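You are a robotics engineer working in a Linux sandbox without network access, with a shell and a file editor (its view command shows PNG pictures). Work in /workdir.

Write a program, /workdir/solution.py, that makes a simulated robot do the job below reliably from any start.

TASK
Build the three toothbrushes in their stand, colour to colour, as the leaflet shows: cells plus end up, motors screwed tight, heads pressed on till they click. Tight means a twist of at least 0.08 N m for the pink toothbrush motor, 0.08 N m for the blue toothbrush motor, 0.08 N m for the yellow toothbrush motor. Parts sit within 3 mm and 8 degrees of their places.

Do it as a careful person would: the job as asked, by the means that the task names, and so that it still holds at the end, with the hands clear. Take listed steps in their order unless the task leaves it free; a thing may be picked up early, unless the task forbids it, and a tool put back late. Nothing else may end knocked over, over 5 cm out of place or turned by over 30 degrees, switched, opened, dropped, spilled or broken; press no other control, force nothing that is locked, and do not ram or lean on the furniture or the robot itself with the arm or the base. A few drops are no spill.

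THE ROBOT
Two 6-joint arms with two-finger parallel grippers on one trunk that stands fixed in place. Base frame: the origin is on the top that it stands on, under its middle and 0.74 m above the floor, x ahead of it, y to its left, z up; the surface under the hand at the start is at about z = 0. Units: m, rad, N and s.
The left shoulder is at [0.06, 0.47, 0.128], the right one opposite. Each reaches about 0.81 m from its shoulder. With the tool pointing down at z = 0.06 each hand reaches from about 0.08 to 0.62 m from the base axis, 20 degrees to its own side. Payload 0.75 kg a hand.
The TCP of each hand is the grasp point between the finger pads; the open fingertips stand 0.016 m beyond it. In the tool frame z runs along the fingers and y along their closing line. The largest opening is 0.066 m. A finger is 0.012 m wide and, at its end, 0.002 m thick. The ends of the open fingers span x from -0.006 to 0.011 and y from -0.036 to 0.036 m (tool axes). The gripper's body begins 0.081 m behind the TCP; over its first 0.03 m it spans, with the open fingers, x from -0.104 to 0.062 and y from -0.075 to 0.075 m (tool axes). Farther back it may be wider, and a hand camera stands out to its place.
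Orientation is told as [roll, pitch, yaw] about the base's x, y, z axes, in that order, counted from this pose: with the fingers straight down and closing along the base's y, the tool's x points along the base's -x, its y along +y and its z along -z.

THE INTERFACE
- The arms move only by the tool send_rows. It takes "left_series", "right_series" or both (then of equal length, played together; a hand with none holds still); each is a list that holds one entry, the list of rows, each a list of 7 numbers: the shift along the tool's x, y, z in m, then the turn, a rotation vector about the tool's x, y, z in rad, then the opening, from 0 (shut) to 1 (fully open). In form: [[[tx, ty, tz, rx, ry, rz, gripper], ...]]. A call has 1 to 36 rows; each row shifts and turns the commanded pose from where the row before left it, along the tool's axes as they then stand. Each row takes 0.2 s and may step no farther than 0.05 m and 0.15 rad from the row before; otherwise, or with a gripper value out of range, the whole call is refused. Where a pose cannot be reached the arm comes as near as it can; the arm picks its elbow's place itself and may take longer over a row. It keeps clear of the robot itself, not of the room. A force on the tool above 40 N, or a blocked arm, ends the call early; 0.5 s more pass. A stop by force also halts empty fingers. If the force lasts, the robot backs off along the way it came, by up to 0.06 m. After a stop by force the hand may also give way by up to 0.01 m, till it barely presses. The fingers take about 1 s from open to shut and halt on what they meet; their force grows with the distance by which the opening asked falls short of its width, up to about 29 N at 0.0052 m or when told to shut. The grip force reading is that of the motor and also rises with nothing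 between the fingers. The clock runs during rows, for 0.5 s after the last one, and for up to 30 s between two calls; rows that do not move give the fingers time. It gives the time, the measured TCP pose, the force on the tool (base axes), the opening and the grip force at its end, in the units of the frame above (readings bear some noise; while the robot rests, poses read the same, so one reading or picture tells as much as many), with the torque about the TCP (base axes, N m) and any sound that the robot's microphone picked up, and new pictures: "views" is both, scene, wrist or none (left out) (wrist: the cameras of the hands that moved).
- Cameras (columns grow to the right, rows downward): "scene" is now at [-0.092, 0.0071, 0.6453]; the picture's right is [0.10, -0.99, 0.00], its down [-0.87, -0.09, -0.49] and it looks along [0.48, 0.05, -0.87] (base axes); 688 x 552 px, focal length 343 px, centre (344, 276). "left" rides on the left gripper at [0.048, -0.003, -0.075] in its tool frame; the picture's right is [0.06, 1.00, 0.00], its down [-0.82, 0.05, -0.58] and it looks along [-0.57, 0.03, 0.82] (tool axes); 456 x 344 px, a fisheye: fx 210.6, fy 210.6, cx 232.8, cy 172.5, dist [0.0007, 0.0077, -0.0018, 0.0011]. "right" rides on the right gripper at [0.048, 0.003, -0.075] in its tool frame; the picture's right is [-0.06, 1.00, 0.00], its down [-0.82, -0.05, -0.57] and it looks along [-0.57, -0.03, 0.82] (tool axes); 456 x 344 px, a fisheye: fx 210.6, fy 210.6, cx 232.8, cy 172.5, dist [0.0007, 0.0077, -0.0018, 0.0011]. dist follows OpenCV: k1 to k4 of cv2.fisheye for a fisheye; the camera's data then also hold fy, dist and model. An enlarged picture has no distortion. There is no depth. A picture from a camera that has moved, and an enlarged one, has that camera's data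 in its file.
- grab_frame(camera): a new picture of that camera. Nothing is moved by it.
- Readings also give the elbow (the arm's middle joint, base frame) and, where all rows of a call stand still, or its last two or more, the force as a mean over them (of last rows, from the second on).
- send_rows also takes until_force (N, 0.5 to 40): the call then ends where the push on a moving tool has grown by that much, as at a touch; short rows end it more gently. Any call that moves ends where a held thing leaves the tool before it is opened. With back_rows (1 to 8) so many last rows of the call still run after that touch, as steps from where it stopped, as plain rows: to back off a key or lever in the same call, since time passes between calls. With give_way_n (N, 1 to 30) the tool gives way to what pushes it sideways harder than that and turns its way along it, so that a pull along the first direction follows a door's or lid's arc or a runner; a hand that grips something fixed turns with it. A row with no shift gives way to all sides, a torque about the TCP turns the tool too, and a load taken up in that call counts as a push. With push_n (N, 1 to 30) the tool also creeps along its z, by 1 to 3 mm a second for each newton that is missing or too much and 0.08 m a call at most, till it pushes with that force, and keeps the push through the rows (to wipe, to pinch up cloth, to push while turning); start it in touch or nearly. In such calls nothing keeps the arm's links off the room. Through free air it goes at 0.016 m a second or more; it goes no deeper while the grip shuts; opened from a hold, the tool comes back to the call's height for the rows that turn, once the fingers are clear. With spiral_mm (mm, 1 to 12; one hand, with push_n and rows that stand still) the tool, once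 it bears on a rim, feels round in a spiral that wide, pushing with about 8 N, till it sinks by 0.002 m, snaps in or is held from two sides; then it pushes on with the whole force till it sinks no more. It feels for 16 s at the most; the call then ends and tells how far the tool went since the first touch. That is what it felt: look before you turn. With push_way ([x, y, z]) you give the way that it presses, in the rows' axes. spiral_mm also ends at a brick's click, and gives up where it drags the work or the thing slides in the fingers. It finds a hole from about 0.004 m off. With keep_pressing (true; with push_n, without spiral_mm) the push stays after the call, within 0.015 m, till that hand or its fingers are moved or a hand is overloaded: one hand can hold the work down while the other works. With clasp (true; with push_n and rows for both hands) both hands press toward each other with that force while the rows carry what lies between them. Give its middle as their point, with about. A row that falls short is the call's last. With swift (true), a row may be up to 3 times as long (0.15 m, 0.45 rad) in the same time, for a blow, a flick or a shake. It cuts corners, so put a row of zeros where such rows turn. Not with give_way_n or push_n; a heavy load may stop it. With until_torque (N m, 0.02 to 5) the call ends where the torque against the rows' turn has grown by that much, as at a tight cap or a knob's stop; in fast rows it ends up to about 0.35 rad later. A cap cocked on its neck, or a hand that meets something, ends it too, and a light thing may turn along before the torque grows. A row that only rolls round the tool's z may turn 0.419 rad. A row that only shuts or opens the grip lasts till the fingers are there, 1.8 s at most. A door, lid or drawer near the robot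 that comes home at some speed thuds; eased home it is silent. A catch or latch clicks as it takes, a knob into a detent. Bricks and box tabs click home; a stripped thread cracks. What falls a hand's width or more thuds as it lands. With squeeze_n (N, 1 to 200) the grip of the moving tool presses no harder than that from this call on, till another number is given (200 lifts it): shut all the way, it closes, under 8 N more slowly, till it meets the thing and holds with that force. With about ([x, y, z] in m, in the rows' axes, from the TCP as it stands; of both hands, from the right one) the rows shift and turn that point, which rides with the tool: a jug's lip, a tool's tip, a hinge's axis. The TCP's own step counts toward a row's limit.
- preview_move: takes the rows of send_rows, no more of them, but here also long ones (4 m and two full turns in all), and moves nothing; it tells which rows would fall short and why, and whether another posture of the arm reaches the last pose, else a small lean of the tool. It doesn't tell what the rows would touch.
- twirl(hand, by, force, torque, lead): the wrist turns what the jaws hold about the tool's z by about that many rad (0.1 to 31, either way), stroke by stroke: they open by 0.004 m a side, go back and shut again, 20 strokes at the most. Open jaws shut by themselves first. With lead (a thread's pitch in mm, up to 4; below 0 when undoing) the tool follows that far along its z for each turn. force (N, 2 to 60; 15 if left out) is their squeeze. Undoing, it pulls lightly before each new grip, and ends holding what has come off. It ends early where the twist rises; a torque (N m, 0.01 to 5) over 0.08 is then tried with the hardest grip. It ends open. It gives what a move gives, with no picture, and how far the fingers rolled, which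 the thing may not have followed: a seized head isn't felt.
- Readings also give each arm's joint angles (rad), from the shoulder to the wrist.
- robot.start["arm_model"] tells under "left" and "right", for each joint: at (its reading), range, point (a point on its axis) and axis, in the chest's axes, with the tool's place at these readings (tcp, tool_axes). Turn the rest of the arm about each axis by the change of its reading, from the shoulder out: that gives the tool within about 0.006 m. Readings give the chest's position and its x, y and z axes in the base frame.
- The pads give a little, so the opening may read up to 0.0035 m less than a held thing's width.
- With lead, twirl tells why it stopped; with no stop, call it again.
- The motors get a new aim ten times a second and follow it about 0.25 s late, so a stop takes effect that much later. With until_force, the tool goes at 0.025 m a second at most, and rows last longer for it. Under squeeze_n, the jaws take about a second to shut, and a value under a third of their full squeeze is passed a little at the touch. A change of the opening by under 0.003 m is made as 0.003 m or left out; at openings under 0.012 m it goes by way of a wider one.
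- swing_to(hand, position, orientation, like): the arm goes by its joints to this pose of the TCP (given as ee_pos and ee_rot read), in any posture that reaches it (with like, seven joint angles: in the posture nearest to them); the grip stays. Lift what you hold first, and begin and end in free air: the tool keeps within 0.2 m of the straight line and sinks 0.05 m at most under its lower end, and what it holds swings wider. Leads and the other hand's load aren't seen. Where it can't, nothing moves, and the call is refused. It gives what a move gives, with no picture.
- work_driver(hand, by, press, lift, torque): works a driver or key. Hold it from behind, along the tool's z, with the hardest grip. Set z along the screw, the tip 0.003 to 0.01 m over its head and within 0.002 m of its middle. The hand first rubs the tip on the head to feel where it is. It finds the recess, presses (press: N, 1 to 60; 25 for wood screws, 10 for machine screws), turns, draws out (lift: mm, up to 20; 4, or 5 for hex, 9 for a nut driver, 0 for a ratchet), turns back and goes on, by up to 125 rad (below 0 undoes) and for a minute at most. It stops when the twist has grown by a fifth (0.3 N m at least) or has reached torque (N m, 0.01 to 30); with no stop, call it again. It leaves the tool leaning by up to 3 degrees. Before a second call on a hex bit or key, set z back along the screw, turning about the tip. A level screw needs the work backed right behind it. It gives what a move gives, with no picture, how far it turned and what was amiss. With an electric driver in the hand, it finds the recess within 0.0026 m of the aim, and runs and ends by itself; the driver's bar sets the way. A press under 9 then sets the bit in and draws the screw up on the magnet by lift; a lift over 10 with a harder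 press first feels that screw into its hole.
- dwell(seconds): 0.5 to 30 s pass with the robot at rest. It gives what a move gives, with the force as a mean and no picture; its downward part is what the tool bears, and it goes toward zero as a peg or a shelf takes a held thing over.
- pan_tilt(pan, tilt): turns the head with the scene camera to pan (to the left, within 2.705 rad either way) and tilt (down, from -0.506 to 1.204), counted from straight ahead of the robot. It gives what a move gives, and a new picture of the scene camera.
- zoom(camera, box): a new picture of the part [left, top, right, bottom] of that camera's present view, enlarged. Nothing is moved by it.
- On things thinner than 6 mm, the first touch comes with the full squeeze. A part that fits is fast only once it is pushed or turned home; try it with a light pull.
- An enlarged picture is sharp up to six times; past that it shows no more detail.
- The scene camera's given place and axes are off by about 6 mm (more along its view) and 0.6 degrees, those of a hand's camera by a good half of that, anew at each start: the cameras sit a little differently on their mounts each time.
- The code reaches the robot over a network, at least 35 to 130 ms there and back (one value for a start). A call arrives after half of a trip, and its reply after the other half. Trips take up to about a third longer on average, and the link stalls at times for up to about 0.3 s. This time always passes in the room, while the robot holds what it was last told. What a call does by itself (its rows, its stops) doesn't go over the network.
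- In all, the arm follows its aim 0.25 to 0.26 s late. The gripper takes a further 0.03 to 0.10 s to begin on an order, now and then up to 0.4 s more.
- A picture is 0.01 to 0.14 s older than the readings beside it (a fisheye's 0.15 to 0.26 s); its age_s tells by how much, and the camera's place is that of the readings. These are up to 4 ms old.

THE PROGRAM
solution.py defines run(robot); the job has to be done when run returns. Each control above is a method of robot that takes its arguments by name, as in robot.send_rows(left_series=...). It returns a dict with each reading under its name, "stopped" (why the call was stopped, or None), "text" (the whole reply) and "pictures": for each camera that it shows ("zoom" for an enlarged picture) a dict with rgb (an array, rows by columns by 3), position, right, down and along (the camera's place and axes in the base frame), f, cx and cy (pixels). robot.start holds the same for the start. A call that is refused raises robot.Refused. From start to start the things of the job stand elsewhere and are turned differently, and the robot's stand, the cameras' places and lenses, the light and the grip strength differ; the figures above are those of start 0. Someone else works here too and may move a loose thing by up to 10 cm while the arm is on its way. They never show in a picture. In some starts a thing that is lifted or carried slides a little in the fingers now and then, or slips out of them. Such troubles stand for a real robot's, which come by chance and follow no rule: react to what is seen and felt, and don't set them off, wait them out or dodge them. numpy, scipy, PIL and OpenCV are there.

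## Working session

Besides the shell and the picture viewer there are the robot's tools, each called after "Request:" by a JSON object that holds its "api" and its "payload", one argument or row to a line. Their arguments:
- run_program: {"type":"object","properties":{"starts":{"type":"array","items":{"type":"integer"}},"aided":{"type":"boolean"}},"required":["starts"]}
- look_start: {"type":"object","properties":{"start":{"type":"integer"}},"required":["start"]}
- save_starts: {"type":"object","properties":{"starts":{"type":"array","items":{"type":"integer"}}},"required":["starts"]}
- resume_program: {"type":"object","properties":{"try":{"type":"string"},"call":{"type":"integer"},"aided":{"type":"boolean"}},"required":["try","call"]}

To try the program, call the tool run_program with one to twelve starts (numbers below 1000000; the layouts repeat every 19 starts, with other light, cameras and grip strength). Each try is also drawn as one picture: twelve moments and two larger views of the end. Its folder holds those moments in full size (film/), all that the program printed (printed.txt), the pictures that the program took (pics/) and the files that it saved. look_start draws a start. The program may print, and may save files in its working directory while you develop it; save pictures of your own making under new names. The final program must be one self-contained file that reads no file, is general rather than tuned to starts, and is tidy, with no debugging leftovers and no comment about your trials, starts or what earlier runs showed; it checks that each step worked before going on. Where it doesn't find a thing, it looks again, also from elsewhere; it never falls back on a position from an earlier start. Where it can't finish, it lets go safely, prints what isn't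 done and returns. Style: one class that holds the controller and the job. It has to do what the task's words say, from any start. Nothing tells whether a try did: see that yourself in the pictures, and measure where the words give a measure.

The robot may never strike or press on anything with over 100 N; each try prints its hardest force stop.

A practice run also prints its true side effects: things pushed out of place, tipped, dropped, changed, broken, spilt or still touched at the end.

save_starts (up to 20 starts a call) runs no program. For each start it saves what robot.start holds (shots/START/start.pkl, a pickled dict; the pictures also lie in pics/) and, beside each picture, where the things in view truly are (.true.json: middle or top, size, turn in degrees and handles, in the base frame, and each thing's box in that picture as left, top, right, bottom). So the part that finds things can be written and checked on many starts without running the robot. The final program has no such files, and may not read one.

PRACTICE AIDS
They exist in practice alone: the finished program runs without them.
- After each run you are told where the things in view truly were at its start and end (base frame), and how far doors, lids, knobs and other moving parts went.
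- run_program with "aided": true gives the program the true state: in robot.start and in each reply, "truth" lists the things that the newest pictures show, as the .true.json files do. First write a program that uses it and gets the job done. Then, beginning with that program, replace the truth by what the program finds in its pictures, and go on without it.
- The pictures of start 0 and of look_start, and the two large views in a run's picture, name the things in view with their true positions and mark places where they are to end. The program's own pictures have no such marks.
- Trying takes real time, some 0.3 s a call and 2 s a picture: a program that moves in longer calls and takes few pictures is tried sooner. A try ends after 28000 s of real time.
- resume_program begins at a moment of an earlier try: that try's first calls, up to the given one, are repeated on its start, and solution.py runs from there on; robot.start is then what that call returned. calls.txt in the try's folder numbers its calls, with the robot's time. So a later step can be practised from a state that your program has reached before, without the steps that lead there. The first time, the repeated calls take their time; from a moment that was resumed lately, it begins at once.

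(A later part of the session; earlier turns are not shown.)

```bash
cd /workdir; cat src/a_*.py src/b_*.py
```

```text
"""Builds three battery toothbrushes in their stand with a two-armed robot.

The world frame is that of the work board: its origin lies on the table under the middle of the stand, y runs along
the stand towards the pink pocket and x points away from the labels. A part's own frame has its origin in the middle
of its foot and z along its axis. Poses are 4 x 4 matrices, units are m, rad and N.
"""
from functools import cache
from itertools import combinations
from types import SimpleNamespace as Record

import cv2
import numpy as np
from scipy.spatial import ConvexHull
from scipy.spatial.transform import Rotation

X, Y, Z = np.eye(3)
PINK, BLUE, YELLOW, PURPLE, WHITE, BLACK, GREEN, WOOD = range(8)
ANY, SHADE = -1, -2


# ---------------------------------------------------------------------------------------------------------------------
# Poses

def frame(position=(0, 0, 0), axes=np.eye(3)):
    pose = np.eye(4)
    pose[:3, 3], pose[:3, :3] = position, axes
    return pose


def rotation(vector):
    return cv2.Rodrigues(np.asarray(vector, float))[0]


def inverse(pose):
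    return frame(-pose[:3, :3].T @ pose[:3, 3], pose[:3, :3].T)


def apply(pose, points):
    return np.asarray(points, float) @ pose[:3, :3].T + pose[:3, 3]


def norm(vectors):
    return np.sqrt(np.sum(np.square(vectors), axis=-1))


def unit(vectors):
    return np.asarray(vectors, float) / np.maximum(norm(vectors), 1e-12)[..., None]


def cross(a, b):
    return a[..., [1, 2, 0]] * b[..., [2, 0, 1]] - a[..., [2, 0, 1]] * b[..., [1, 2, 0]]


def angle_between(a, b):
    return np.arccos(np.clip(unit(a) @ unit(b), -1, 1))


def turn_onto(a, b):
    """The least rotation that takes direction a to direction b."""
    return rotation(unit(cross(a, b)) * angle_between(a, b))


def shifted(pose, shift):
    return frame(pose[:3, 3] + shift, pose[:3, :3])


def nudged(pose, step):
    """The pose shifted by step[:3] and turned about its own origin by step[3:], both in the outer axes."""
    return frame(pose[:3, 3] + step[:3], rotation(step[3:]) @ pose[:3, :3])


def offset(pose, reference):
    """The step that nudges the reference to the pose."""
    turn = Rotation.from_matrix(pose[:3, :3] @ reference[:3, :3].T).as_rotvec()
    return np.concatenate([pose[:3, 3] - reference[:3, 3], turn])


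def lattice(*ranges):
    return np.stack(np.meshgrid(*ranges, indexing='ij'), axis=-1).reshape(-1, len(ranges))


def ramp(value, zero, one):
    return np.clip((value - zero) / (one - zero), 0, 1)


# ---------------------------------------------------------------------------------------------------------------------
# Shapes: convex solids and flat marks, each with its colour and the colour expected beyond its outline.
# A solid of ANY colour is not looked for; it only hides other things.

def solid(points, colour, beyond=ANY):
    points = np.asarray(points, float)
    hull = ConvexHull(points)
    planes, face = np.unique(hull.equations.round(6), axis=0, return_inverse=True)
    face = face.ravel()
    edges = np.array([(*np.delete(hull.simplices[i], k), face[i], face[j]) for i, row in enumerate(hull.neighbors)
                      for k, j in enumerate(row) if i < j and face[i] != face[j]])
    centre = (points.max(0) + points.min(0)) / 2
    return Record(points=points[hull.vertices], planes=planes, ends=points[edges[:, :2]], faces=edges[:, 2:],
                  centre=centre, radius=norm(points - centre).max(), colour=colour, beyond=beyond)


def mark(corners, facing, colour, beyond):
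    """A flat patch of this colour or, with SHADE beyond, a hole in a face of this colour."""
    corners = np.asarray(corners, float)
    return Record(points=corners, planes=None, ends=np.stack([corners, np.roll(corners, -1, 0)], 1), facing=facing,
                  centre=corners.mean(0), colour=colour, beyond=beyond)


def circle(radius, height, at=(0, 0), sides=24):
    angles = np.arange(sides) * 2 * np.pi / sides
    return np.column_stack([at[0] + radius * np.cos(angles), at[1] + radius * np.sin(angles), np.full(sides, height)])


def rounded_square(half_x, half_y, height, power):
    points = circle(1, height, sides=32)
    points[:, :2] = np.sign(points[:, :2]) * np.abs(points[:, :2]) ** (2 / power) * [half_x, half_y]
    return points


def rectangle(xs, ys, height):
    return np.array([(xs[0], ys[0], height), (xs[1], ys[0], height), (xs[1], ys[1], height), (xs[0], ys[1], height)])


def lathe(profile, colour, beyond=ANY, at=(0, 0)):
    return solid(np.vstack([circle(radius, height, at) for radius, height in profile]), colour, beyond)


def block(xs, ys, zs, colour, beyond=ANY, bevel=0.0):
    corners = np.vstack([rectangle(xs, ys, z) for z in zs])
    inward = np.sign(corners.mean(0) - corners) * bevel
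    return solid(np.vstack([corners + inward * (1 - axis) for axis in (X, Y, Z)]), colour, beyond)


def silhouette(shape, eye):
    """The edges that make up the shape's outline as seen from the eye."""
    if shape.planes is None:
        return shape.ends if unit(eye - shape.centre) @ shape.facing > 0.2 else shape.ends[:0]
    front = shape.planes[:, :3] @ eye + shape.planes[:, 3] > 0
    return shape.ends[front[shape.faces[:, 0]] != front[shape.faces[:, 1]]]


def hidden_by(shapes, eye, points, slack=0.0005):
    """Which of the points lie behind or within one of the solids."""
    rays = points - eye
    length = norm(rays)
    hidden = np.zeros(len(points), bool)
    for shape in shapes:
        if shape.planes is None:
            continue
        towards = shape.centre - eye
        near = towards @ towards - (rays @ towards / length) ** 2 < shape.radius ** 2
        if near.any():
            start = shape.planes[:, :3] @ eye + shape.planes[:, 3] + slack / 2
            slope = rays[near] @ shape.planes[:, :3].T + 1e-12
            crossing = -start / slope
            enter = np.where(slope < 0, crossing, 0).max(1)
            leave = np.where(slope > 0, crossing, np.inf).min(1)
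            hidden[near] |= (enter < leave) & (enter < 1 - slack / length[near])
    return hidden


# ---------------------------------------------------------------------------------------------------------------------
# The things of the job

COLOUR_NAMES = {PINK: 'pink', BLUE: 'blue', YELLOW: 'yellow', PURPLE: 'dry'}
POCKET_Y = {PINK: 0.062, BLUE: 0.0, YELLOW: -0.062}
BOARD_HALF, BOARD_TOP, STAND_TOP = np.array([0.095, 0.280]), 0.014, 0.050
HOLDER_Y = (0.135, 0.191, 0.247)


def board_shapes():
    shapes = [block((-0.0301, 0.0301), (-0.0941, 0.0941), (BOARD_TOP, STAND_TOP), WHITE, GREEN, 0.0013),
              block((-0.0343, 0.0343), (-0.0985, 0.0985), (BOARD_TOP, 0.019), ANY),
              mark(rectangle((-0.092, 0.092), (-0.2769, 0.2769), 0.0143), Z, GREEN, WOOD)]
    for y in HOLDER_Y:
        shapes += [block((0.0451, 0.0749), (y - 0.0168, y + 0.0168), (BOARD_TOP, 0.022), ANY),
                   lathe([(0.0115, BOARD_TOP), (0.0115, 0.028)], BLACK, GREEN, (-0.030, y)),
                   lathe([(0.009, BOARD_TOP), (0.009, 0.024)], BLACK, GREEN, (0.060, -y))]
    for colour, y in POCKET_Y.items():
        front = rectangle((0.0236, 0.0465), (y - 0.0172, y + 0.0172), -0.0301)[:, ::-1]
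        shapes += [mark(rectangle((-0.0263, -0.0156), (y - 0.0128, y + 0.0128), STAND_TOP), Z, colour, WHITE),
                   mark(front, -X, colour, WHITE)]
    return shapes


def part_shapes(kind, colour):
    if kind == 'handle':
        body = [rounded_square(0.0111 - inset, 0.0130 - inset, height, 3.2)
                for inset, height in ((0.0016, 0), (0, 0.002), (0, 0.0605), (0.0016, 0.0623))]
        return [solid(np.vstack(body), colour), lathe([(0.0095, 0.0615), (0.0095, 0.070)], WHITE),
                mark(circle(0.0075, 0.070), Z, WHITE, SHADE)]
    if kind == 'cell':
        return [lathe([(0.0071, 0), (0.0071, 0.0338)], PURPLE), lathe([(0.0071, 0.0338), (0.0071, 0.0487)], WHITE)]
    if kind == 'motor':
        return [lathe([(0.0126, 0), (0.0126, 0.034), (0.009, 0.0598)], colour),
                lathe([(0.004, 0.059), (0.004, 0.080), (0.0024, 0.082)], WHITE)]
    if kind == 'ring':
        return [lathe([(0.009, 0), (0.009, 0.008)], colour), mark(circle(0.0045, 0.008), Z, colour, SHADE),
                mark(circle(0.0045, 0), -Z, colour, SHADE)]
    return [lathe([(0.0071, 0), (0.0071, 0.015)], WHITE), lathe([(0.0071, 0.015), (0.0058, 0.0267)], colour),
            lathe([(0.0058, 0.0267), (0.0032, 0.039)], WHITE), lathe([(0.0032, 0.038), (0.0029, 0.053)], WHITE),
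            block((-0.0022, 0.0028), (-0.0053, 0.0053), (0.052, 0.0753), WHITE, bevel=0.001),
            block((-0.011, -0.0022), (-0.0042, 0.0042), (0.0565, 0.0728), colour)]


BOARD = board_shapes()


# The parts in the leaflet's order. bulk: cylinders (radius, from, to) that fill the part; grips: the heights on the part
# at which the pads may take it, each with the place along the tool's z where its axis then crosses them and its width
# there; mouth, seat and home: the heights of its foot where it meets what takes it, where it is let go and where it
# ends; fits: the numbers of the SPINS at which it fits; symmetry: after how many of them it looks the same again.
SPINS = np.radians(np.arange(0, 360, 15))
FORMS = {
    'handle': Record(length=0.070, bulk=[(0.013, 0, 0.062), (0.0095, 0.062, 0.070)],
                     grips=[(0.050, 0.009, 0.026), (0.040, 0.009, 0.026)],
                     mouth=STAND_TOP, seat=0.026, home=0.026, fits=[0, 12], symmetry=12, base=None, capture=0.003),
    'cell': Record(length=0.050, bulk=[(0.007, 0, 0.050)],
                   grips=[(0.042, 0.0115, 0.014), (0.042, 0.0135, 0.014), (0.025, 0.012, 0.014)],
                   mouth=0.096, seat=0.060, home=0.057, fits=range(24), symmetry=1, base='handle', capture=0.002),
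    'motor': Record(length=0.082, bulk=[(0.0126, 0, 0.045), (0.0105, 0.045, 0.060), (0.004, 0.060, 0.082)],
                    grips=[(0.029, 0.009, 0.025), (0.017, 0.0115, 0.025), (0.042, 0.0115, 0.024), (0.071, 0.012, 0.008)],
                    mouth=0.107, seat=0.094, home=0.088, fits=range(24), symmetry=1, base='handle', capture=0.003),
    'ring': Record(length=0.008, bulk=[(0.009, 0, 0.008)],
                   grips=[(0.0045, 0.0135, 0.018)],
                   mouth=0.170, seat=0.150, home=0.148, fits=range(24), symmetry=1, base='motor', capture=0.002),
    'head': Record(length=0.075, bulk=[(0.007, 0, 0.035), (0.005, 0.035, 0.052), (0.009, 0.052, 0.075)],
                   grips=[(0.012, 0.009, 0.014), (0.013, 0.0125, 0.014)],
                   mouth=0.170, seat=0.156, home=0.156, fits=[0], symmetry=24, base='motor', capture=0.0014)}
KINDS = list(FORMS)


def make_part(kind, colour):
    return Record(kind=kind, colour=colour, name=f'{COLOUR_NAMES[colour]} {kind}', form=FORMS[kind],
                  shapes=part_shapes(kind, colour), pose=None, pocket=None, done=False)


def corners(part, pose):
    return apply(pose, np.vstack([shape.points for shape in part.shapes]))


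def over_pocket(pocket, height):
    return frame((0, POCKET_Y[pocket], height))


def ground(points):
    """The height of the board or the table under the points."""
    return np.where(np.all(np.abs(points[..., :2]) < BOARD_HALF, axis=-1), BOARD_TOP, 0.0)


def standing(spots):
    """The poses of a part that stands on these spots."""
    poses = np.tile(np.eye(4), (len(spots), 1, 1))
    poses[:, :2, 3], poses[:, 2, 3] = spots, ground(spots)
    return poses


def lying(form, spots, heading):
    """The poses of a part that lies with its middle over these spots, its top towards the heading and its x down."""
    along, (radius, _, _) = rotation(heading * Z) @ X, form.bulk[0]
    body = max(high for size, _, high in form.bulk if size > 0.75 * radius)
    middles = np.column_stack([spots, np.zeros(len(spots))])
    foot, top = (middles + along * (height - form.length / 2) for height in (0, body))
    foot[:, 2], top[:, 2] = ground(foot) + radius, ground(top) + radius
    poses = np.tile(np.eye(4), (len(spots), 1, 1))
    poses[:, :3, 1], poses[:, :3, 2], poses[:, :3, 3] = cross(Z, along), unit(top - foot), foot
    poses[:, :3, 0] = cross(poses[:, :3, 1], poses[:, :3, 2])
    return poses
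```

```bash
cd /workdir; cat src/c_*.py src/d_*.py
```

```text
# ---------------------------------------------------------------------------------------------------------------------
# Pictures

def colour_shares(rgb):
    """How well each pixel matches each of the eight colours, from 0 to 1."""
    hue, saturation, value = cv2.split(cv2.cvtColor(rgb, cv2.COLOR_RGB2HSV))
    hue = np.where(hue < 12, hue + 360, hue)
    lit = ramp(value, 0.10, 0.18)

    def band(a, b, c, d):
        return np.minimum(ramp(hue, a, b), ramp(hue, d, c))
    return np.dstack([
        band(298, 315, 352, 365) * ramp(saturation, 0.15, 0.28) * lit,
        band(188, 198, 224, 236) * ramp(saturation, 0.25, 0.42) * lit,
        band(41, 47, 66, 80) * ramp(saturation, 0.42, 0.62) * lit,
        band(232, 244, 285, 300) * ramp(saturation, 0.22, 0.38) * lit,
        ramp(saturation, 0.27, 0.15) * ramp(value, 0.18, 0.30),
        ramp(value, 0.33, 0.22) * ramp(saturation * value, 0.11, 0.06),
        band(85, 110, 178, 192) * ramp(saturation, 0.10, 0.20) * ramp(value, 0.06, 0.12),
        band(12, 22, 42, 48) * ramp(saturation, 0.18, 0.30) * lit]).astype(np.float32)


def white_gains(rgb):
    """Channel gains that take the colour cast out of a camera's pictures."""
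    _, saturation, value = cv2.split(cv2.cvtColor(rgb, cv2.COLOR_RGB2HSV))
    pale = rgb[(saturation < 55) & (value > 130) & (value < 245)]
    white = np.median(pale, axis=0) if len(pale) > 200 else np.ones(3)
    return white.mean() / white


def told_pose(picture):
    """The camera's pose in the base frame as the robot tells it."""
    u, _, v = np.linalg.svd(np.column_stack([picture['right'], picture['down'], picture['along']]))
    return frame(picture['position'], u @ v)


def make_view(picture, gains, pose):
    """A picture made ready for measuring; covers lists the (shapes, pose) of what may hide things in it."""
    rgb = cv2.GaussianBlur(picture['rgb'].astype(np.float32) * np.float32(gains / 255), (0, 0), 0.6)
    return Record(rgb=rgb, pose=pose, f=picture['f'], centre=np.array([picture['cx'], picture['cy']]) - 0.45,
                  dist=picture['dist'] if picture.get('model') == 'fisheye' else None,
                  size=np.array(rgb.shape[1::-1]), covers=[])


def project(view, points):
    local = (points - view.pose[:3, 3]) @ view.pose[:3, :3]
    if view.dist is None:
        scale = 1 / np.maximum(local[..., 2], 1e-4)
    else:
        radius = norm(local[..., :2]) + 1e-12
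        angle = np.minimum(np.arctan2(radius, local[..., 2]), 1.45)
        scale = angle * np.polyval([*view.dist[::-1], 1], angle ** 2) / radius
    return view.f * scale[..., None] * local[..., :2] + view.centre


def rays(view, pixels):
    """The directions in which the pixels look."""
    flat = (np.asarray(pixels, float) - view.centre) / view.f
    if view.dist is None:
        return unit(np.concatenate([flat, np.ones_like(flat[..., :1])], axis=-1)) @ view.pose[:3, :3].T
    angle = bent = norm(flat)[..., None]
    for _ in range(3):
        angle = bent / np.polyval([*view.dist[::-1], 1], angle ** 2)
    return np.concatenate([unit(flat) * np.sin(angle), np.cos(angle)], axis=-1) @ view.pose[:3, :3].T


def in_picture(view, pixels, margin=3):
    inside = np.all((pixels > margin) & (pixels < view.size - 1 - margin), axis=-1)
    return inside if view.dist is None else inside & (norm(pixels - view.centre) < 1.08 * view.f)


def covered(view, points, covers):
    hidden = np.zeros(len(points), bool)
    for shapes, pose in covers:
        back = inverse(pose)
        hidden |= hidden_by(shapes, apply(back, view.pose[:3, 3]), apply(back, points))
    return hidden


def outline(view, shapes, pose, covers, spacing):
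    """The visible points of the shapes' outlines; rows of point, outward direction, colour, colour beyond, shape."""
    eye = apply(inverse(pose), view.pose[:3, 3])
    rows = [np.zeros((0, 9))]
    for number, shape in enumerate(shapes):
        ends = silhouette(shape, eye)
        if shape.colour == ANY or not len(ends):
            continue
        along = ends[:, 1] - ends[:, 0]
        spans = norm(cross(unit(ends[:, 0] - eye), unit(ends[:, 1] - eye))) * view.f / spacing + 1e-9
        total = np.cumsum(spans)
        at = np.arange(0.5, total[-1], max(1, total[-1] / 160))
        edge = np.searchsorted(total, at)
        points = ends[edge, 1] - along[edge] * ((total[edge] - at) / spans[edge])[:, None]
        outward = unit(cross(points - eye, along[edge]))
        outward *= np.sign(np.sum(outward * (points - shape.centre), axis=1))[:, None]
        if shape.beyond == SHADE:
            outward = -outward
        rows.append(np.hstack([points, outward, np.tile([shape.colour, shape.beyond, number], (len(points), 1))]))
    rows = np.vstack(rows)
    rows = rows[in_picture(view, project(view, apply(pose, rows[:, :3])))]
    return rows[~covered(view, apply(pose, rows[:, :3]), [(shapes, pose), *view.covers, *covers])]


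def find_edges(view, rows, pose, reach, lenience):
    """Searches up to reach pixels across each outline point; gives the edge pixels, normals and qualities.

    With lenience, an edge counts that much although white looks tinted or the same colour lies beyond it.
    """
    points, outward = apply(pose, rows[:, :3]), rows[:, 3:6] @ pose[:3, :3].T
    at = project(view, points)
    tangent = unit(project(view, points + 1e-5 * cross(unit(points - view.pose[:3, 3]), outward)) - at)
    normal = tangent[:, ::-1] * [1, -1]
    normal *= np.sign(np.sum(normal * (project(view, points + 1e-5 * outward) - at), axis=1))[:, None]
    pad, count = 3, 2 * reach + 1
    steps = np.arange(-reach - pad, reach + pad + 1)
    grid = at[:, None] + steps[:, None] * normal[:, None]
    rgb = sum(cv2.remap(view.rgb, (grid + k * tangent[:, None]).astype(np.float32), None, cv2.INTER_LINEAR,
                        borderMode=cv2.BORDER_REPLICATE) for k in (-1, 0, 1)) / 3
    shares = colour_shares(rgb)
    index, colour, beyond = np.arange(len(rows)), rows[:, 6].astype(int), rows[:, 7].astype(int)
    own = shares[index, :, colour]
    other = np.where((beyond < 0)[:, None], 1 - own, shares[index, :, beyond])
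    bright = rgb.max(axis=2) + 0.01
    other = np.maximum(other, (beyond == SHADE)[:, None] * ramp(bright.max(axis=1)[:, None] / bright, 1.15, 1.6))
    own, other = np.maximum(own, lenience * (colour == WHITE)[:, None]), np.maximum(other, lenience)
    slope = norm(rgb[:, 2:] - rgb[:, :-2])
    before, peak, after = (slope[:, pad + k:pad + k + count] for k in (-2, -1, 0))
    quality = (np.maximum(own[:, :count], own[:, 1:count + 1])
               * np.maximum(other[:, 2 * pad:], other[:, 2 * pad - 1:-1])
               * ramp(peak, 0.02, 0.12) * (peak >= before) * (peak >= after) * in_picture(view, grid[:, pad:-pad], 2))
    best = np.argmax(quality * (0.3 + peak) * np.exp(-0.5 * (steps[pad:-pad] / reach) ** 2), axis=1)
    a, b, c = before[index, best], peak[index, best], after[index, best]
    shift = best - reach + np.clip(0.5 * (a - c) / np.minimum(a - 2 * b + c, -1e-6), -0.5, 0.5)
    return at + shift[:, None] * normal, normal, quality[index, best]


def fit(views, shapes, start, spread, reaches=(12, 6, 3, 2), covers=(), spacing=5, lenience=0.0):
    """Moves the shapes from the start pose till their outlines lie on the edges in the views.

    spread is the covariance of the start pose. The result holds the pose, the information that the edges give on it,
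    the number of outline points that met an edge (hits) and their share of all that should be visible.
    """
    pose, weight = start, np.linalg.inv(spread)
    corners = apply(start, np.vstack([shape.points for shape in shapes]))
    views = [view for view in views if in_picture(view, project(view, corners), -20).any()]
    for reach in reaches:
        expected, seen = 0, []
        for view in views:
            rows = outline(view, shapes, pose, covers, spacing)
            expected += len(rows)
            if len(rows):
                pixels, normals, quality = find_edges(view, rows, pose, reach, lenience)
                good = quality > 0.2
                seen.append((view, rows[good], pixels[good], normals[good], quality[good]))
        for scale in (0.6 * reach, 0.3 * reach, max(0.15 * reach, 0.5)):
            information, gradient, hits = np.zeros((6, 6)), np.zeros(6), 0
            for view, rows, pixels, normals, quality in seen:
                points = apply(pose, rows[:, :3])
                moved = np.sum((project(view, points + 1e-5 * np.eye(4, 3)[:, None]) - pixels) * normals, axis=-1)
                errors, slopes = moved[3], (moved[:3] - moved[3]).T / 1e-5
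                slopes = np.hstack([slopes, cross(points - pose[:3, 3], slopes)])
                weighted = slopes.T * quality / (1 + (errors / scale) ** 2) ** 2 / max(scale, 1) ** 2
                information += weighted @ slopes
                gradient += weighted @ errors
                hits += np.sum(np.exp(-errors ** 2 / 2))
            pose = nudged(pose, -np.linalg.solve(information + weight, gradient + weight @ offset(pose, start)))
    return Record(pose=pose, information=information, hits=hits, share=hits / max(expected, 1), seen=seen)


# ---------------------------------------------------------------------------------------------------------------------
# The arms. Joint angles come in two kinds: as read from the motors, and true, with the estimated errors added.

TOOL_DOWN = np.diag([-1.0, 1.0, -1.0])
JOINTS = [0, 1, 3, 4, 5, 6]
JOINT_PLAY, PLAY_PER_LOAD = np.array([0.0028, 0.0023, 0.0065, 0.0025, 0.0028, 0.0025]), np.array([0, 0.0018, 0, 0, 0, 0])
GIVE_PER_LOAD = np.array([0, 0.0030, 0.0023, 0.012, 0.008, 0])
BASE, OFFSETS, SAG, EYE, LOCAL = slice(0, 6), slice(6, 12), slice(12, 16), slice(16, 22), slice(22, 28)
ERROR_SPREAD = np.array([0.012, 0.012, 0.004, 0.010, 0.014, 0.030, 0.008, 0.008, 0.010, 0.040, 0.025, 0.035,
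                         0.002, 0.003, 0.006, 0.006, 0.004, 0.004, 0.005, 0.004, 0.004, 0.004,
                         0.0008, 0.0008, 0.001, 0.002, 0.002, 0.002])
BOARD_DRIFT = np.array([0.0004, 0.0004, 0.0002, 0.0005, 0.0005, 0.001])


def tool_reading(reply, name):
    turn = Rotation.from_euler('xyz', reply[name + '_ee_rot']).as_matrix()
    return frame(reply[name + '_ee_pos'], turn @ TOOL_DOWN)


def make_arm(start, name):
    model = start['arm_model'][name]
    points, tcp = np.array(model['point'])[JOINTS], np.array(model['tcp'])
    angles, side = np.array(model['at'])[JOINTS], -np.sign(model['axis'][0][2])
    upper = points[2] - points[1]
    heading = rotation(-side * angles[0] * Z) @ X
    return Record(name=name, side=side, limits=np.array(model['range'])[JOINTS],
                  shoulder=points[1] + start['chest position'], lean=np.arctan2(upper @ heading, upper[2]) - angles[1],
                  lengths=(norm(upper), norm(points[4] - points[2]), norm(tcp - points[4])),
                  eye=inverse(tool_reading(start, name)) @ told_pose(start['pictures'][name]),
                  base=np.eye(4), errors=np.zeros(len(ERROR_SPREAD)), spread=np.diag(ERROR_SPREAD ** 2), sighted=None,
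                  read=None, aim=None, way=np.zeros(6), trim=np.zeros(6), grip=1.0, opening=None, load=None)


def turns(axis, angles):
    skew = cross(np.eye(3), axis)
    angles = np.asarray(angles)[..., None, None]
    return np.eye(3) + np.sin(angles) * skew + (1 - np.cos(angles)) * (skew @ skew)


def links(arm, joints):
    """Elbow, wrist, tool pose and the joints' gravity loads in the base frame, for any number of joint vectors."""
    q = np.moveaxis(joints, -1, 0)
    spin = -arm.side * Z
    waist = turns(spin, q[0])
    upper = (waist @ turns(Y, q[1] + arm.lean))[..., 2] * arm.lengths[0]
    forearm = waist @ turns(Y, q[1] + q[2]) @ turns(spin, q[3])
    axes = forearm @ turns(Y, q[4]) @ turns(spin, q[5])
    fore, hand = forearm[..., 2] * arm.lengths[1], axes[..., 2] * arm.lengths[2]
    tool = np.zeros(q.shape[1:] + (4, 4))
    tool[..., :3, :3], tool[..., :3, 3], tool[..., 3, 3] = axes, arm.shoulder + upper + fore + hand, 1
    moments = (20 * upper + 12.5 * fore + 4.4 * hand, 12.5 * fore + 4.4 * hand, 4.4 * hand, 4.4 * hand)
    hinges = (waist[..., 1], waist[..., 1], forearm @ spin, forearm[..., 1])
    loads = np.stack([np.sum(hinge * cross(moment, -Z), axis=-1) for hinge, moment in zip(hinges, moments)], axis=-1)
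    return Record(elbow=arm.shoulder + upper, wrist=arm.shoulder + upper + fore, tool=tool, loads=loads)


def solve_joints(arm, tools):
    """The joint angles, elbow up, for any number of tool poses in the base frame; out of reach the arm is straight."""
    upper, fore, hand = arm.lengths
    wrist = tools[..., :3, 3] - tools[..., :3, 2] * hand - arm.shoulder
    heading, distance = np.arctan2(wrist[..., 1], wrist[..., 0]), norm(wrist)
    pitch = np.arctan2(norm(wrist[..., :2]), wrist[..., 2])

    def corner(near, far):
        return np.arccos(np.clip((near ** 2 + distance ** 2 - far ** 2) / (2 * near * distance), -1, 1))
    shoulder, forearm = pitch - corner(upper, fore) - arm.lean, pitch + corner(fore, upper)
    rest = np.swapaxes(turns(Z, heading) @ turns(Y, forearm), -1, -2) @ tools[..., :3, :3]
    return np.stack([-arm.side * heading, shoulder, forearm - shoulder,
                     -arm.side * np.arctan2(rest[..., 1, 2], rest[..., 0, 2]),
                     np.arccos(np.clip(rest[..., 2, 2], -1, 1)),
                     -arm.side * np.arctan2(rest[..., 2, 1], -rest[..., 2, 0])], axis=-1)


def lead(arm, joints):
    """How far the soft joints' aims must lie from these readings, against gravity and friction."""
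    loads = np.pad(links(arm, joints).loads, 1)
    return arm.way * (JOINT_PLAY + PLAY_PER_LOAD * np.abs(loads)) - GIVE_PER_LOAD * loads


def rows_to(arm, aim):
    """The rows that take the arm's aim to these joint angles."""
    change = offset(links(arm, aim).tool, links(arm, arm.aim).tool)
    count = int(np.ceil(max(norm(change[:3]) / 0.046, norm(change[3:]) / 0.14, 1)))
    tools, arm.aim = links(arm, np.linspace(arm.aim, aim, count + 1)).tool, aim
    return [[*offset(inverse(a) @ b, np.eye(4)).tolist(), arm.grip] for a, b in zip(tools, tools[1:])]


def joint_errors(arm, joints, errors):
    sag = links(arm, joints).loads * errors[SAG]
    return errors[OFFSETS] + errors[LOCAL] + np.pad(sag, [(0, 0)] * (sag.ndim - 1) + [(1, 1)])


def base_pose(arm, errors):
    """Where the base frame lies in the world, as far as this arm is concerned."""
    return nudged(arm.base @ frame(arm.shoulder), errors[BASE]) @ frame(-arm.shoulder)


def true_joints(arm):
    return arm.read + joint_errors(arm, arm.read, arm.errors)


def read_joints(arm, joints):
    """What the motors read when the joints truly stand at these angles."""
    return joints - joint_errors(arm, joints - joint_errors(arm, joints, arm.errors), arm.errors)


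def tool_pose(arm, joints=None):
    return base_pose(arm, arm.errors) @ links(arm, true_joints(arm) if joints is None else joints).tool


def joints_for(arm, tools):
    return solve_joints(arm, inverse(base_pose(arm, arm.errors)) @ tools)


def eye_pose(arm, errors):
    """The hand camera's pose in the tool frame."""
    return nudged(arm.eye, errors[EYE])


def camera_pose(arm, errors):
    tool = links(arm, arm.read + joint_errors(arm, arm.read, errors)).tool
    return base_pose(arm, errors) @ tool @ eye_pose(arm, errors)


def forget_local_errors(arm):
    """The part of the joint errors that no rule explains fades as the arm moves away from its last sighting."""
    kept = 0.0 if arm.sighted is None else np.exp(-norm(arm.read - arm.sighted) / 1.5)
    fade = np.ones(len(arm.errors))
    fade[LOCAL] = kept
    arm.errors = arm.errors * fade
    arm.spread = arm.spread * np.outer(fade, fade) + np.diag((1 - fade ** 2) * ERROR_SPREAD ** 2)
    arm.spread[BASE, BASE] += np.diag(BOARD_DRIFT ** 2)
    arm.sighted = arm.read


def error_slopes(arm, seen_pose):
    """How the pose seen_pose(errors) changes with each of the arm's errors."""
    now = seen_pose(arm.errors)
    steps = np.eye(len(arm.errors)) * 1e-6
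    return np.column_stack([offset(seen_pose(arm.errors + step), now) / 1e-6 for step in steps])


def learn_errors(arm, slopes, found, information):
    """Kalman update of the arm's errors from a pose that was found this step away from where it was expected."""
    gain = arm.spread @ slopes.T @ np.linalg.solve(np.eye(6) + information @ slopes @ arm.spread @ slopes.T, information)
    arm.errors = arm.errors + gain @ found
    arm.spread = arm.spread - gain @ slopes @ arm.spread
    arm.spread = (arm.spread + arm.spread.T) / 2
```

```bash
cd /workdir; cat src/e_*.py
```

```text
# ---------------------------------------------------------------------------------------------------------------------
# The hand, what it must keep clear of, and the choice of grasps and ways

FULL_OPENING, FINGERTIP, PAD_X = 0.066, 0.0152, 0.0034
SPARE_OPENINGS, ELBOW_ROOM = (0.005, 0.007, 0.009, 0.012), 0.05
EASY_COST, DETOUR_COST = 2.6, 1.0
LEANS = np.radians([0] + [side * lean for lean in (12, 24, 36, 47, 58, 72, 90, 110, 130) for side in (1, -1)])


def finger_section(z):
    """The spans of a finger along the tool's x and, counted from half the opening, along its y."""
    back = FINGERTIP - z
    return (-0.0016 - 0.354 * back, 0.0084 + 0.198 * back), (0.099 * back, min(0.0015 + 0.473 * back, 0.040))


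def finger_shapes(opening, up_to=-0.081):
    corners = np.vstack([rectangle(*finger_section(z), z) for z in (FINGERTIP, up_to)]) + opening / 2 * Y
    return [solid(corners * [1, side, 1], BLACK) for side in (1, -1)]


def hand_balls(opening):
    """Balls that fill the hand, with a margin that grows away from the fingertips; rows of centre and radius."""
    balls = []
    for z in (0.0148, 0.011, 0.006, 0.0, -0.008, -0.018, -0.030, -0.045, -0.063):
        (x0, x1), (y0, y1) = finger_section(z)
        radius = (y1 - y0) / 2
        balls += [(x, side * (opening / 2 + y0 + radius), z, radius + 0.06 * (FINGERTIP - z))
                  for x in np.linspace(x0 + 0.7 * radius, x1 - 0.7 * radius, 3) for side in (1, -1)]
    balls += [(x, y, -0.096, 0.021) for x in (-0.027, 0, 0.027) for y in np.linspace(-0.063, 0.063, 6)]
    balls += [(0.050, 0, -0.077, 0.021), (-0.052, 0, -0.120, 0.028), (0, 0, -0.14, 0.045), (0, 0, -0.2, 0.05)]
    balls += [(x, y, z, 0.021) for x, z in ((-0.072, -0.104), (-0.090, -0.098), (-0.088, -0.118)) for y in (-0.01, 0.01)]
    return np.array(balls)


def load_balls(part, held):
    """Balls that fill a part which is held at this pose in the tool frame."""
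    balls = [(*apply(held, z * Z), radius) for radius, low, high in part.form.bulk
             for z in np.linspace(low + 0.6 * radius, high - 0.6 * radius, 2 + int((high - low) / radius))]
    return np.array(balls)


def prism(pose, half, corner=0.0):
    """An obstacle: a box whose upright edges are rounded by corner."""
    half = np.asarray(half, float)
    return Record(back=inverse(pose), half=half, corner=corner, centre=pose[:3, 3], extent=np.abs(pose[:3, :3]) @ half)


def post(pose, radius, low, high):
    return prism(pose @ frame((low + high) / 2 * Z), (radius, radius, (high - low) / 2), radius)


def part_obstacles(form, pose):
    return [post(pose, radius + 0.001, low, high) for radius, low, high in form.bulk]


def board_obstacles():
    obstacles = [prism(frame(), (*BOARD_HALF, BOARD_TOP)), prism(frame(), (0.030, 0.094, STAND_TOP)),
                 prism(frame(), (0.0345, 0.0985, 0.019))]
    for y in HOLDER_Y:
        obstacles += [prism(frame((0.060, y, 0)), (0.015, 0.017, 0.022)), post(frame((-0.030, y, 0)), 0.0115, 0, 0.028),
                      post(frame((0.060, -y, 0)), 0.009, 0, 0.024), post(frame((0, -y, 0)), 0.004, 0, 0.028),
                      post(frame((-0.060, -y, 0)), 0.004, 0, 0.021)]
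    return obstacles


def gaps(points, radii, obstacles, most=0.03):
    """How far each ball is from the table and the obstacles, counted up to most."""
    flat, radii = points.reshape(-1, 3), np.broadcast_to(radii, points.shape[:-1]).ravel()
    gap, under = np.minimum(flat[:, 2] - radii, most), flat[:, 2] - radii - most
    for obstacle in obstacles:
        near = np.flatnonzero(under < obstacle.centre[2] + obstacle.extent[2])
        for axis in (1, 0):
            near = near[np.abs(flat[near, axis] - obstacle.centre[axis]) < obstacle.extent[axis] + radii[near] + most]
        if len(near):
            beyond = np.abs(apply(obstacle.back, flat[near])) - obstacle.half
            corner = beyond[:, :2] + obstacle.corner
            side = norm(np.maximum(corner, 0)) + np.minimum(corner.max(1), 0) - obstacle.corner
            distance = np.hypot(np.maximum(side, 0), np.maximum(beyond[:, 2], 0))
            distance += np.minimum(np.maximum(side, beyond[:, 2]), 0)
            gap[near] = np.minimum(gap[near], distance - radii[near])
    return gap.reshape(points.shape[:-1])


def arm_balls(arm, joints, balls):
    """The centres and radii of the hand's and the forearm's balls in the world, for rows of joint angles."""
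    base, parts = base_pose(arm, arm.errors), links(arm, joints)
    hand = balls[:, :3] @ np.swapaxes(parts.tool[:, :3, :3], 1, 2) + parts.tool[:, None, :3, 3]
    forearm = parts.wrist[:, None] + (parts.elbow - parts.wrist)[:, None] * np.linspace(0.2, 1, 5)[:, None]
    return apply(base, np.concatenate([hand, forearm], axis=1)), np.concatenate([balls[:, 3], np.full(5, 0.05)])


def clearance(arm, joints, balls, obstacles):
    return gaps(*arm_balls(arm, joints, balls), obstacles).min(axis=1)


def slack(arm, joints):
    """How far, in rad, each posture is from a joint's end, a straight elbow or wrist, or an elbow that stands out."""
    low, high = arm.limits[:, 0] + 0.1, arm.limits[:, 1] - 0.1
    low[2], low[4] = arm.lean + 0.25, 0.25
    inside = np.minimum(joints - low, high - joints).min(axis=-1)
    out = -np.sin(joints[..., 1] + arm.lean) * arm.lengths[0] * np.sin(joints[..., 0])
    return np.minimum(inside, (ELBOW_ROOM - out) / arm.lengths[0])


def straight(start, end, step=0.01):
    """Tool poses along the straight way from start to end, both included."""
    change = offset(end, start)
    count = int(np.ceil(max(norm(change[:3]) / step, norm(change[3:]) / (4 * step), 1)))
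    return np.array([nudged(start, change * share) for share in np.linspace(0, 1, count + 1)])


def swing(start, end):
    """Joint angles along the even turn of all joints from start to end, both included."""
    return np.linspace(start, end, 2 + int(np.sum(np.abs(end - start) * [50, 50, 40, 20, 20, 12])))


def raised(arm, joints, height):
    """Joint angles that lift the tool: straight up as far as the arm allows, then on by the shoulder or the elbow."""
    start = tool_pose(arm, joints)
    way = joints_for(arm, straight(start, shifted(start, height * Z)))
    good = (slack(arm, way[1:]) > min(slack(arm, joints), 0.05) - 0.05) & (np.abs(np.diff(way, axis=0)).max(axis=1) < 0.3)
    if good.all():
        return way
    way = way[:1 + np.argmin(good)]
    turn = -np.eye(6)[1 if way[-1, 1] > 0.1 else 2]
    reached, further = tool_pose(arm, way[-1] + np.outer([0, 0.1], turn))[:, 2, 3] - start[2, 3]
    return np.vstack([way, swing(way[-1], way[-1] + turn * 0.1 * (height - reached) / max(further - reached, 0.02))[1:]])


def rest_joints(arm):
    """A posture high beside the work, out of the other arm's and the scene camera's way."""
    turn = rotation(-arm.side * 0.9 * Z)
    return solve_joints(arm, frame(arm.shoulder * [1, 1, 0] + turn @ [0.28, 0, 0.265], turn @ rotation(0.1 * Y) @ TOOL_DOWN))


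def foot_slopes(arm):
    """Where the held part's foot is, and how it moves with each joint."""
    feet = tool_pose(arm, true_joints(arm) + 1e-5 * np.eye(7, 6)) @ arm.load.pose[:, 3]
    return feet[6, :3], (feet[:6, :3] - feet[6, :3]).T / 1e-5


def least_jog(slopes, across, miss):
    """The turns of one or two joints, not the shoulder, that take the miss out with the least scatter."""
    best = Record(cost=np.inf, turns=None)
    for chosen in (list(some) for count in (1, 2) for some in combinations((0, 2, 3, 4, 5), count)):
        effects = np.vstack([across[:, chosen], 0.2 * slopes[2, chosen], 0.03 * np.eye(len(chosen))])
        wanted = np.pad(miss, (0, len(chosen) + 1))
        angles = np.linalg.lstsq(effects, wanted, rcond=None)[0]
        cost = np.sum((effects @ angles - wanted) ** 2) + np.sum((0.0012 * slopes[:, chosen]) ** 2)
        if cost < best.cost:
            best = Record(cost=cost, turns=angles @ np.eye(6)[chosen])
    return best.turns


def find_way(arm, start, goal, balls, obstacles):
    """The legs of the clearest short way between two postures, or None, and how much room that way lacks."""
    ends = clearance(arm, np.array([start, goal]), balls, obstacles)
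    heights = tool_pose(arm, np.array([start, goal]))[:, 2, 3]
    best = Record(legs=None, lack=np.inf)
    for via in ([], [rest_joints(arm)]):
        for level in (heights.min(), *(heights.max() + np.array([0, 0.03, 0.06, 0.10, 0.15]))):
            up, down = raised(arm, start, max(level - heights[0], 0)), raised(arm, goal, max(level - heights[1], 0))
            stops = [up[-1], *via, down[-1]]
            legs = [up, *(swing(a, b) for a, b in zip(stops, stops[1:])), down[::-1]]
            way = np.vstack(legs)
            tools = tool_pose(arm, way)[:, :3, 3]
            gone = np.concatenate([[0], np.cumsum(norm(np.diff(tools, axis=0)) + 0.05 * norm(np.diff(way, axis=0)))])
            wanted = np.minimum(np.minimum(ends[0] + 0.15 * gone, ends[1] + 0.15 * (gone[-1] - gone)), 0.018)
            room = clearance(arm, way, balls, obstacles)
            if np.max(wanted - room) < best.lack - 0.001 and np.all(room > np.minimum(wanted - 0.003, 0.0005)):
                best = Record(legs=legs, lack=np.max(wanted - room))
            if best.lack < 0.002:
                return best
    return best


def vantage(arm, target, distance, heading, obstacles):
    """The posture from which the hand camera, looking as steeply as it can, sees the target past the fingers, or None."""
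    choices = np.array([(lean, turn) for lean in np.arange(0.2, -0.9, -0.2) for turn in np.arange(-1.6, 1.7, 0.4)])
    tools = np.tile(np.eye(4), (len(choices), 1, 1))
    tools[:, :3, :3] = turns(Z, heading + choices[:, 1]) @ turns(Y, choices[:, 0]) @ TOOL_DOWN
    tools[:, :3, 3] = target - tools[:, :3, :3] @ (arm.eye[:3, 3] + distance * rotation(-0.2 * Y) @ Z)
    joints = joints_for(arm, tools)
    costs = 4 * (choices[:, 0] - 0.2) ** 2 + choices[:, 1] ** 2
    usable = (slack(arm, joints) > 0.05) & (clearance(arm, joints, hand_balls(FULL_OPENING), obstacles) > 0.012)
    return joints[usable][np.argmin(costs[usable])] if usable.any() else None


def grasp_pose(height, depth, spin, lean):
    """The tool's pose in the part's frame: the pads close across the part's axis at this height."""
    return frame(height * Z, rotation(spin * Z) @ rotation(lean * Y) @ TOOL_DOWN) @ frame((-PAD_X, 0, -depth))


@cache
def all_grasps(kind):
    """The grasps of a part by way of holding it and by spin, and how far each must draw back to be clear of it."""
    form = FORMS[kind]
    heights, depths, widths, leans = np.array([(*grip, lean) for grip in form.grips for lean in LEANS]).T
    poses = np.array([[grasp_pose(*way[:2], spin, way[2]) for spin in SPINS] for way in zip(heights, depths, leans)])
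    askew = 0.6 * np.abs(np.sin(2 * SPINS)) * (kind == 'handle')
    return Record(poses=poses, widths=widths, backoffs=np.maximum(0.04, 0.022 + (form.length - heights) * np.cos(leans)),
                  costs=0.15 * (np.arange(len(leans)) // len(LEANS))[:, None] + askew)


def rate_stations(arm, tools, opening, backoff, lift, obstacles):
    """The cost of working at each of these tool poses, coming along the fingers and going straight up, or reverse."""
    costs = np.full(len(tools), np.inf)
    chosen = np.flatnonzero((tools[:, 2, 2] < 0.1) & (np.abs(tools[:, 2, 1]) < 0.72))
    ways = np.tile(tools[chosen], (5, 1, 1, 1))
    ways[1:4, :, :3, 3] -= ways[0, :, :3, 2] * backoff[chosen, None] * np.array([0.25, 0.6, 1])[:, None, None]
    ways[4, :, 2, 3] += lift
    joints = joints_for(arm, ways)
    room = slack(arm, joints).min(axis=0)
    usable = (room > 0) & (np.ptp(joints, axis=0).max(axis=1) < 0.9)
    tips, clear = np.full((2, len(chosen)), 0.01)
    for postures in joints:
        gap = gaps(*arm_balls(arm, postures[usable], hand_balls(opening)), obstacles, 0.01)
        tips[usable], clear[usable] = np.minimum(tips[usable], gap[:, :18].min(1)), np.minimum(clear[usable], gap[:, 18:].min(1))
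        usable &= (tips > 0) & (clear > -0.002)
    tilt = np.arccos(np.clip(-ways[0, :, 2, 2], -1, 1))
    cost = (0.7 * tilt ** 2 + 2 * ways[0, :, 2, 1] ** 2 + ramp(room, 0.3, 0) ** 2
            + 2 * ramp(tips, 0.004, 0) ** 2 + 3 * ramp(clear, 0.01, -0.002) ** 2
            + 0.03 * joints[0, :, 3] ** 2 + 0.02 * joints[0, :, 5] ** 2)
    costs[chosen] = np.where(usable, cost, np.inf)
    return costs


def rate_grasps(arm, part, pose, obstacles, lift=0.03, wanted=True):
    """The cost of each of the part's grasps when it is at this pose; only the wanted ways of holding it are rated."""
    grasps = all_grasps(part.kind)
    costs = np.full(grasps.costs.shape, np.inf)
    for width in set(grasps.widths[np.broadcast_to(wanted, len(costs))]):
        ways = (grasps.widths == width) & wanted
        costs[ways] = rate_stations(arm, (pose @ grasps.poses[ways]).reshape(-1, 4, 4), width + SPARE_OPENINGS[0],
                                    np.repeat(grasps.backoffs[ways], len(SPINS)), lift, obstacles).reshape(-1, len(SPINS))
    return costs + grasps.costs


def roomy_opening(arm, tool, width, obstacles):
    """The widest opening for a thing of this width that the obstacles allow at this pose of the tool."""
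    joints = joints_for(arm, straight(tool, tool @ frame(-0.03 * Z)))
    clear = [clearance(arm, joints, hand_balls(width + spare), obstacles).min() for spare in SPARE_OPENINGS]
    return width + max(spare for spare, gap in zip(SPARE_OPENINGS, clear) if gap > min(clear[0] - 0.0003, 0.003))


def spun(costs):
    """For each spin of the part, the costs of its grasps."""
    return np.array([np.roll(costs, -spin, axis=1) for spin in range(len(SPINS))])


def best_move(arm, part, goal, costs, fits, pocket=None):
    """The cheapest of the moves whose costs are given by spin at the goal, way of holding and spin of the grasp."""
    fits, grasps = list(fits), all_grasps(part.kind)
    spin, way, turn = np.unravel_index(np.argmin(costs[fits]), costs[fits].shape)
    return Record(arm=arm, part=part, cost=costs[fits].min(), grasp=grasps.poses[way, turn], backoff=grasps.backoffs[way],
                  width=grasps.widths[way], goal=goal @ frame(axes=rotation(SPINS[fits[spin]] * Z)), pocket=pocket)


def rate_seating(arm, part, pocket, obstacles):
    """The costs of seating the part, by its spin in the seat, way of holding and spin of the grasp."""
    form = part.form
    return spun(rate_grasps(arm, part, over_pocket(pocket, form.seat), obstacles, form.mouth - form.seat + 0.015))


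def plan_direct(arms, part, pockets, obstacles):
    """The cheapest move that brings the part straight to one of the pockets, and the least cost of taking it."""
    moves, least = [], np.inf
    for arm in arms:
        taking = rate_grasps(arm, part, part.pose, obstacles)
        least = min(least, taking.min())
        moves += [best_move(arm, part, over_pocket(pocket, part.form.seat),
                            taking + rate_seating(arm, part, pocket, obstacles), part.form.fits, pocket) for pocket in pockets]
    return min(moves, key=lambda move: move.cost), least


def free_poses(part, obstacles):
    """The upright and the lying poses at which the part may be set down on the board or on the table before it."""
    form = part.form
    spots = lattice([-0.2, -0.16, -0.125, -0.066, 0.062], np.arange(-0.24, 0.25, 0.04))
    sections = np.outer([0, 0.5, 1], form.length * Z)

    def free(pose):
        points = apply(pose, sections)
        beside = np.column_stack([points[:, :2], ground(points) + 0.019])
        return np.ptp(ground(points)) == 0 and min(gaps(beside, 0.0, obstacles).min(),
                                                   gaps(beside + 0.02 * Z, 0.01, obstacles).min()) > 0.0185
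    lies = [pose for heading in SPINS[::3] for pose in lying(form, spots[::2], heading)]
    return list(filter(free, standing(spots))), list(filter(free, lies))


def plan_detour(arms, part, pockets, now, later, limit):
    """The cheapest move under the limit to a free place from which the part can later reach a pocket, or None."""
    fits, best = list(part.form.fits), None
    taking = {arm.name: rate_grasps(arm, part, part.pose, now) for arm in arms}
    seating = {arm.name: np.min([rate_seating(arm, part, pocket, later)[fits].min(axis=0) for pocket in pockets], axis=0)
               for arm in arms}

    def rate(arm, pose, obstacles, other_end, most):
        wanted = other_end[arm.name].min(axis=1) < most
        return spun(rate_grasps(arm, part, pose, obstacles, wanted=wanted)) + other_end[arm.name]
    upright, lies = free_poses(part, now)
    least = min(costs.min() for costs in seating.values())
    for poses, spins in ((upright, range(24)), (lies, [0, 12] if len(fits) < 24 else range(24))):
        for pose in poses:
            extra = DETOUR_COST + norm(pose[:3, 3] - part.pose[:3, 3]) + 0.5 * (poses is lies)
            first = [rate(arm, pose, now, taking, limit - extra - least) for arm in arms]
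            left = limit - extra - min(costs.min() for costs in first)
            if left > least:
                second = np.min([rate(arm, pose, later, seating, left).min(axis=(1, 2)) for arm in arms], axis=0) + extra
                for arm, costs in zip(arms, first):
                    move = best_move(arm, part, pose, costs + second[:, None, None], spins)
                    if move.cost < limit:
                        best, limit = move, move.cost
    return best
```

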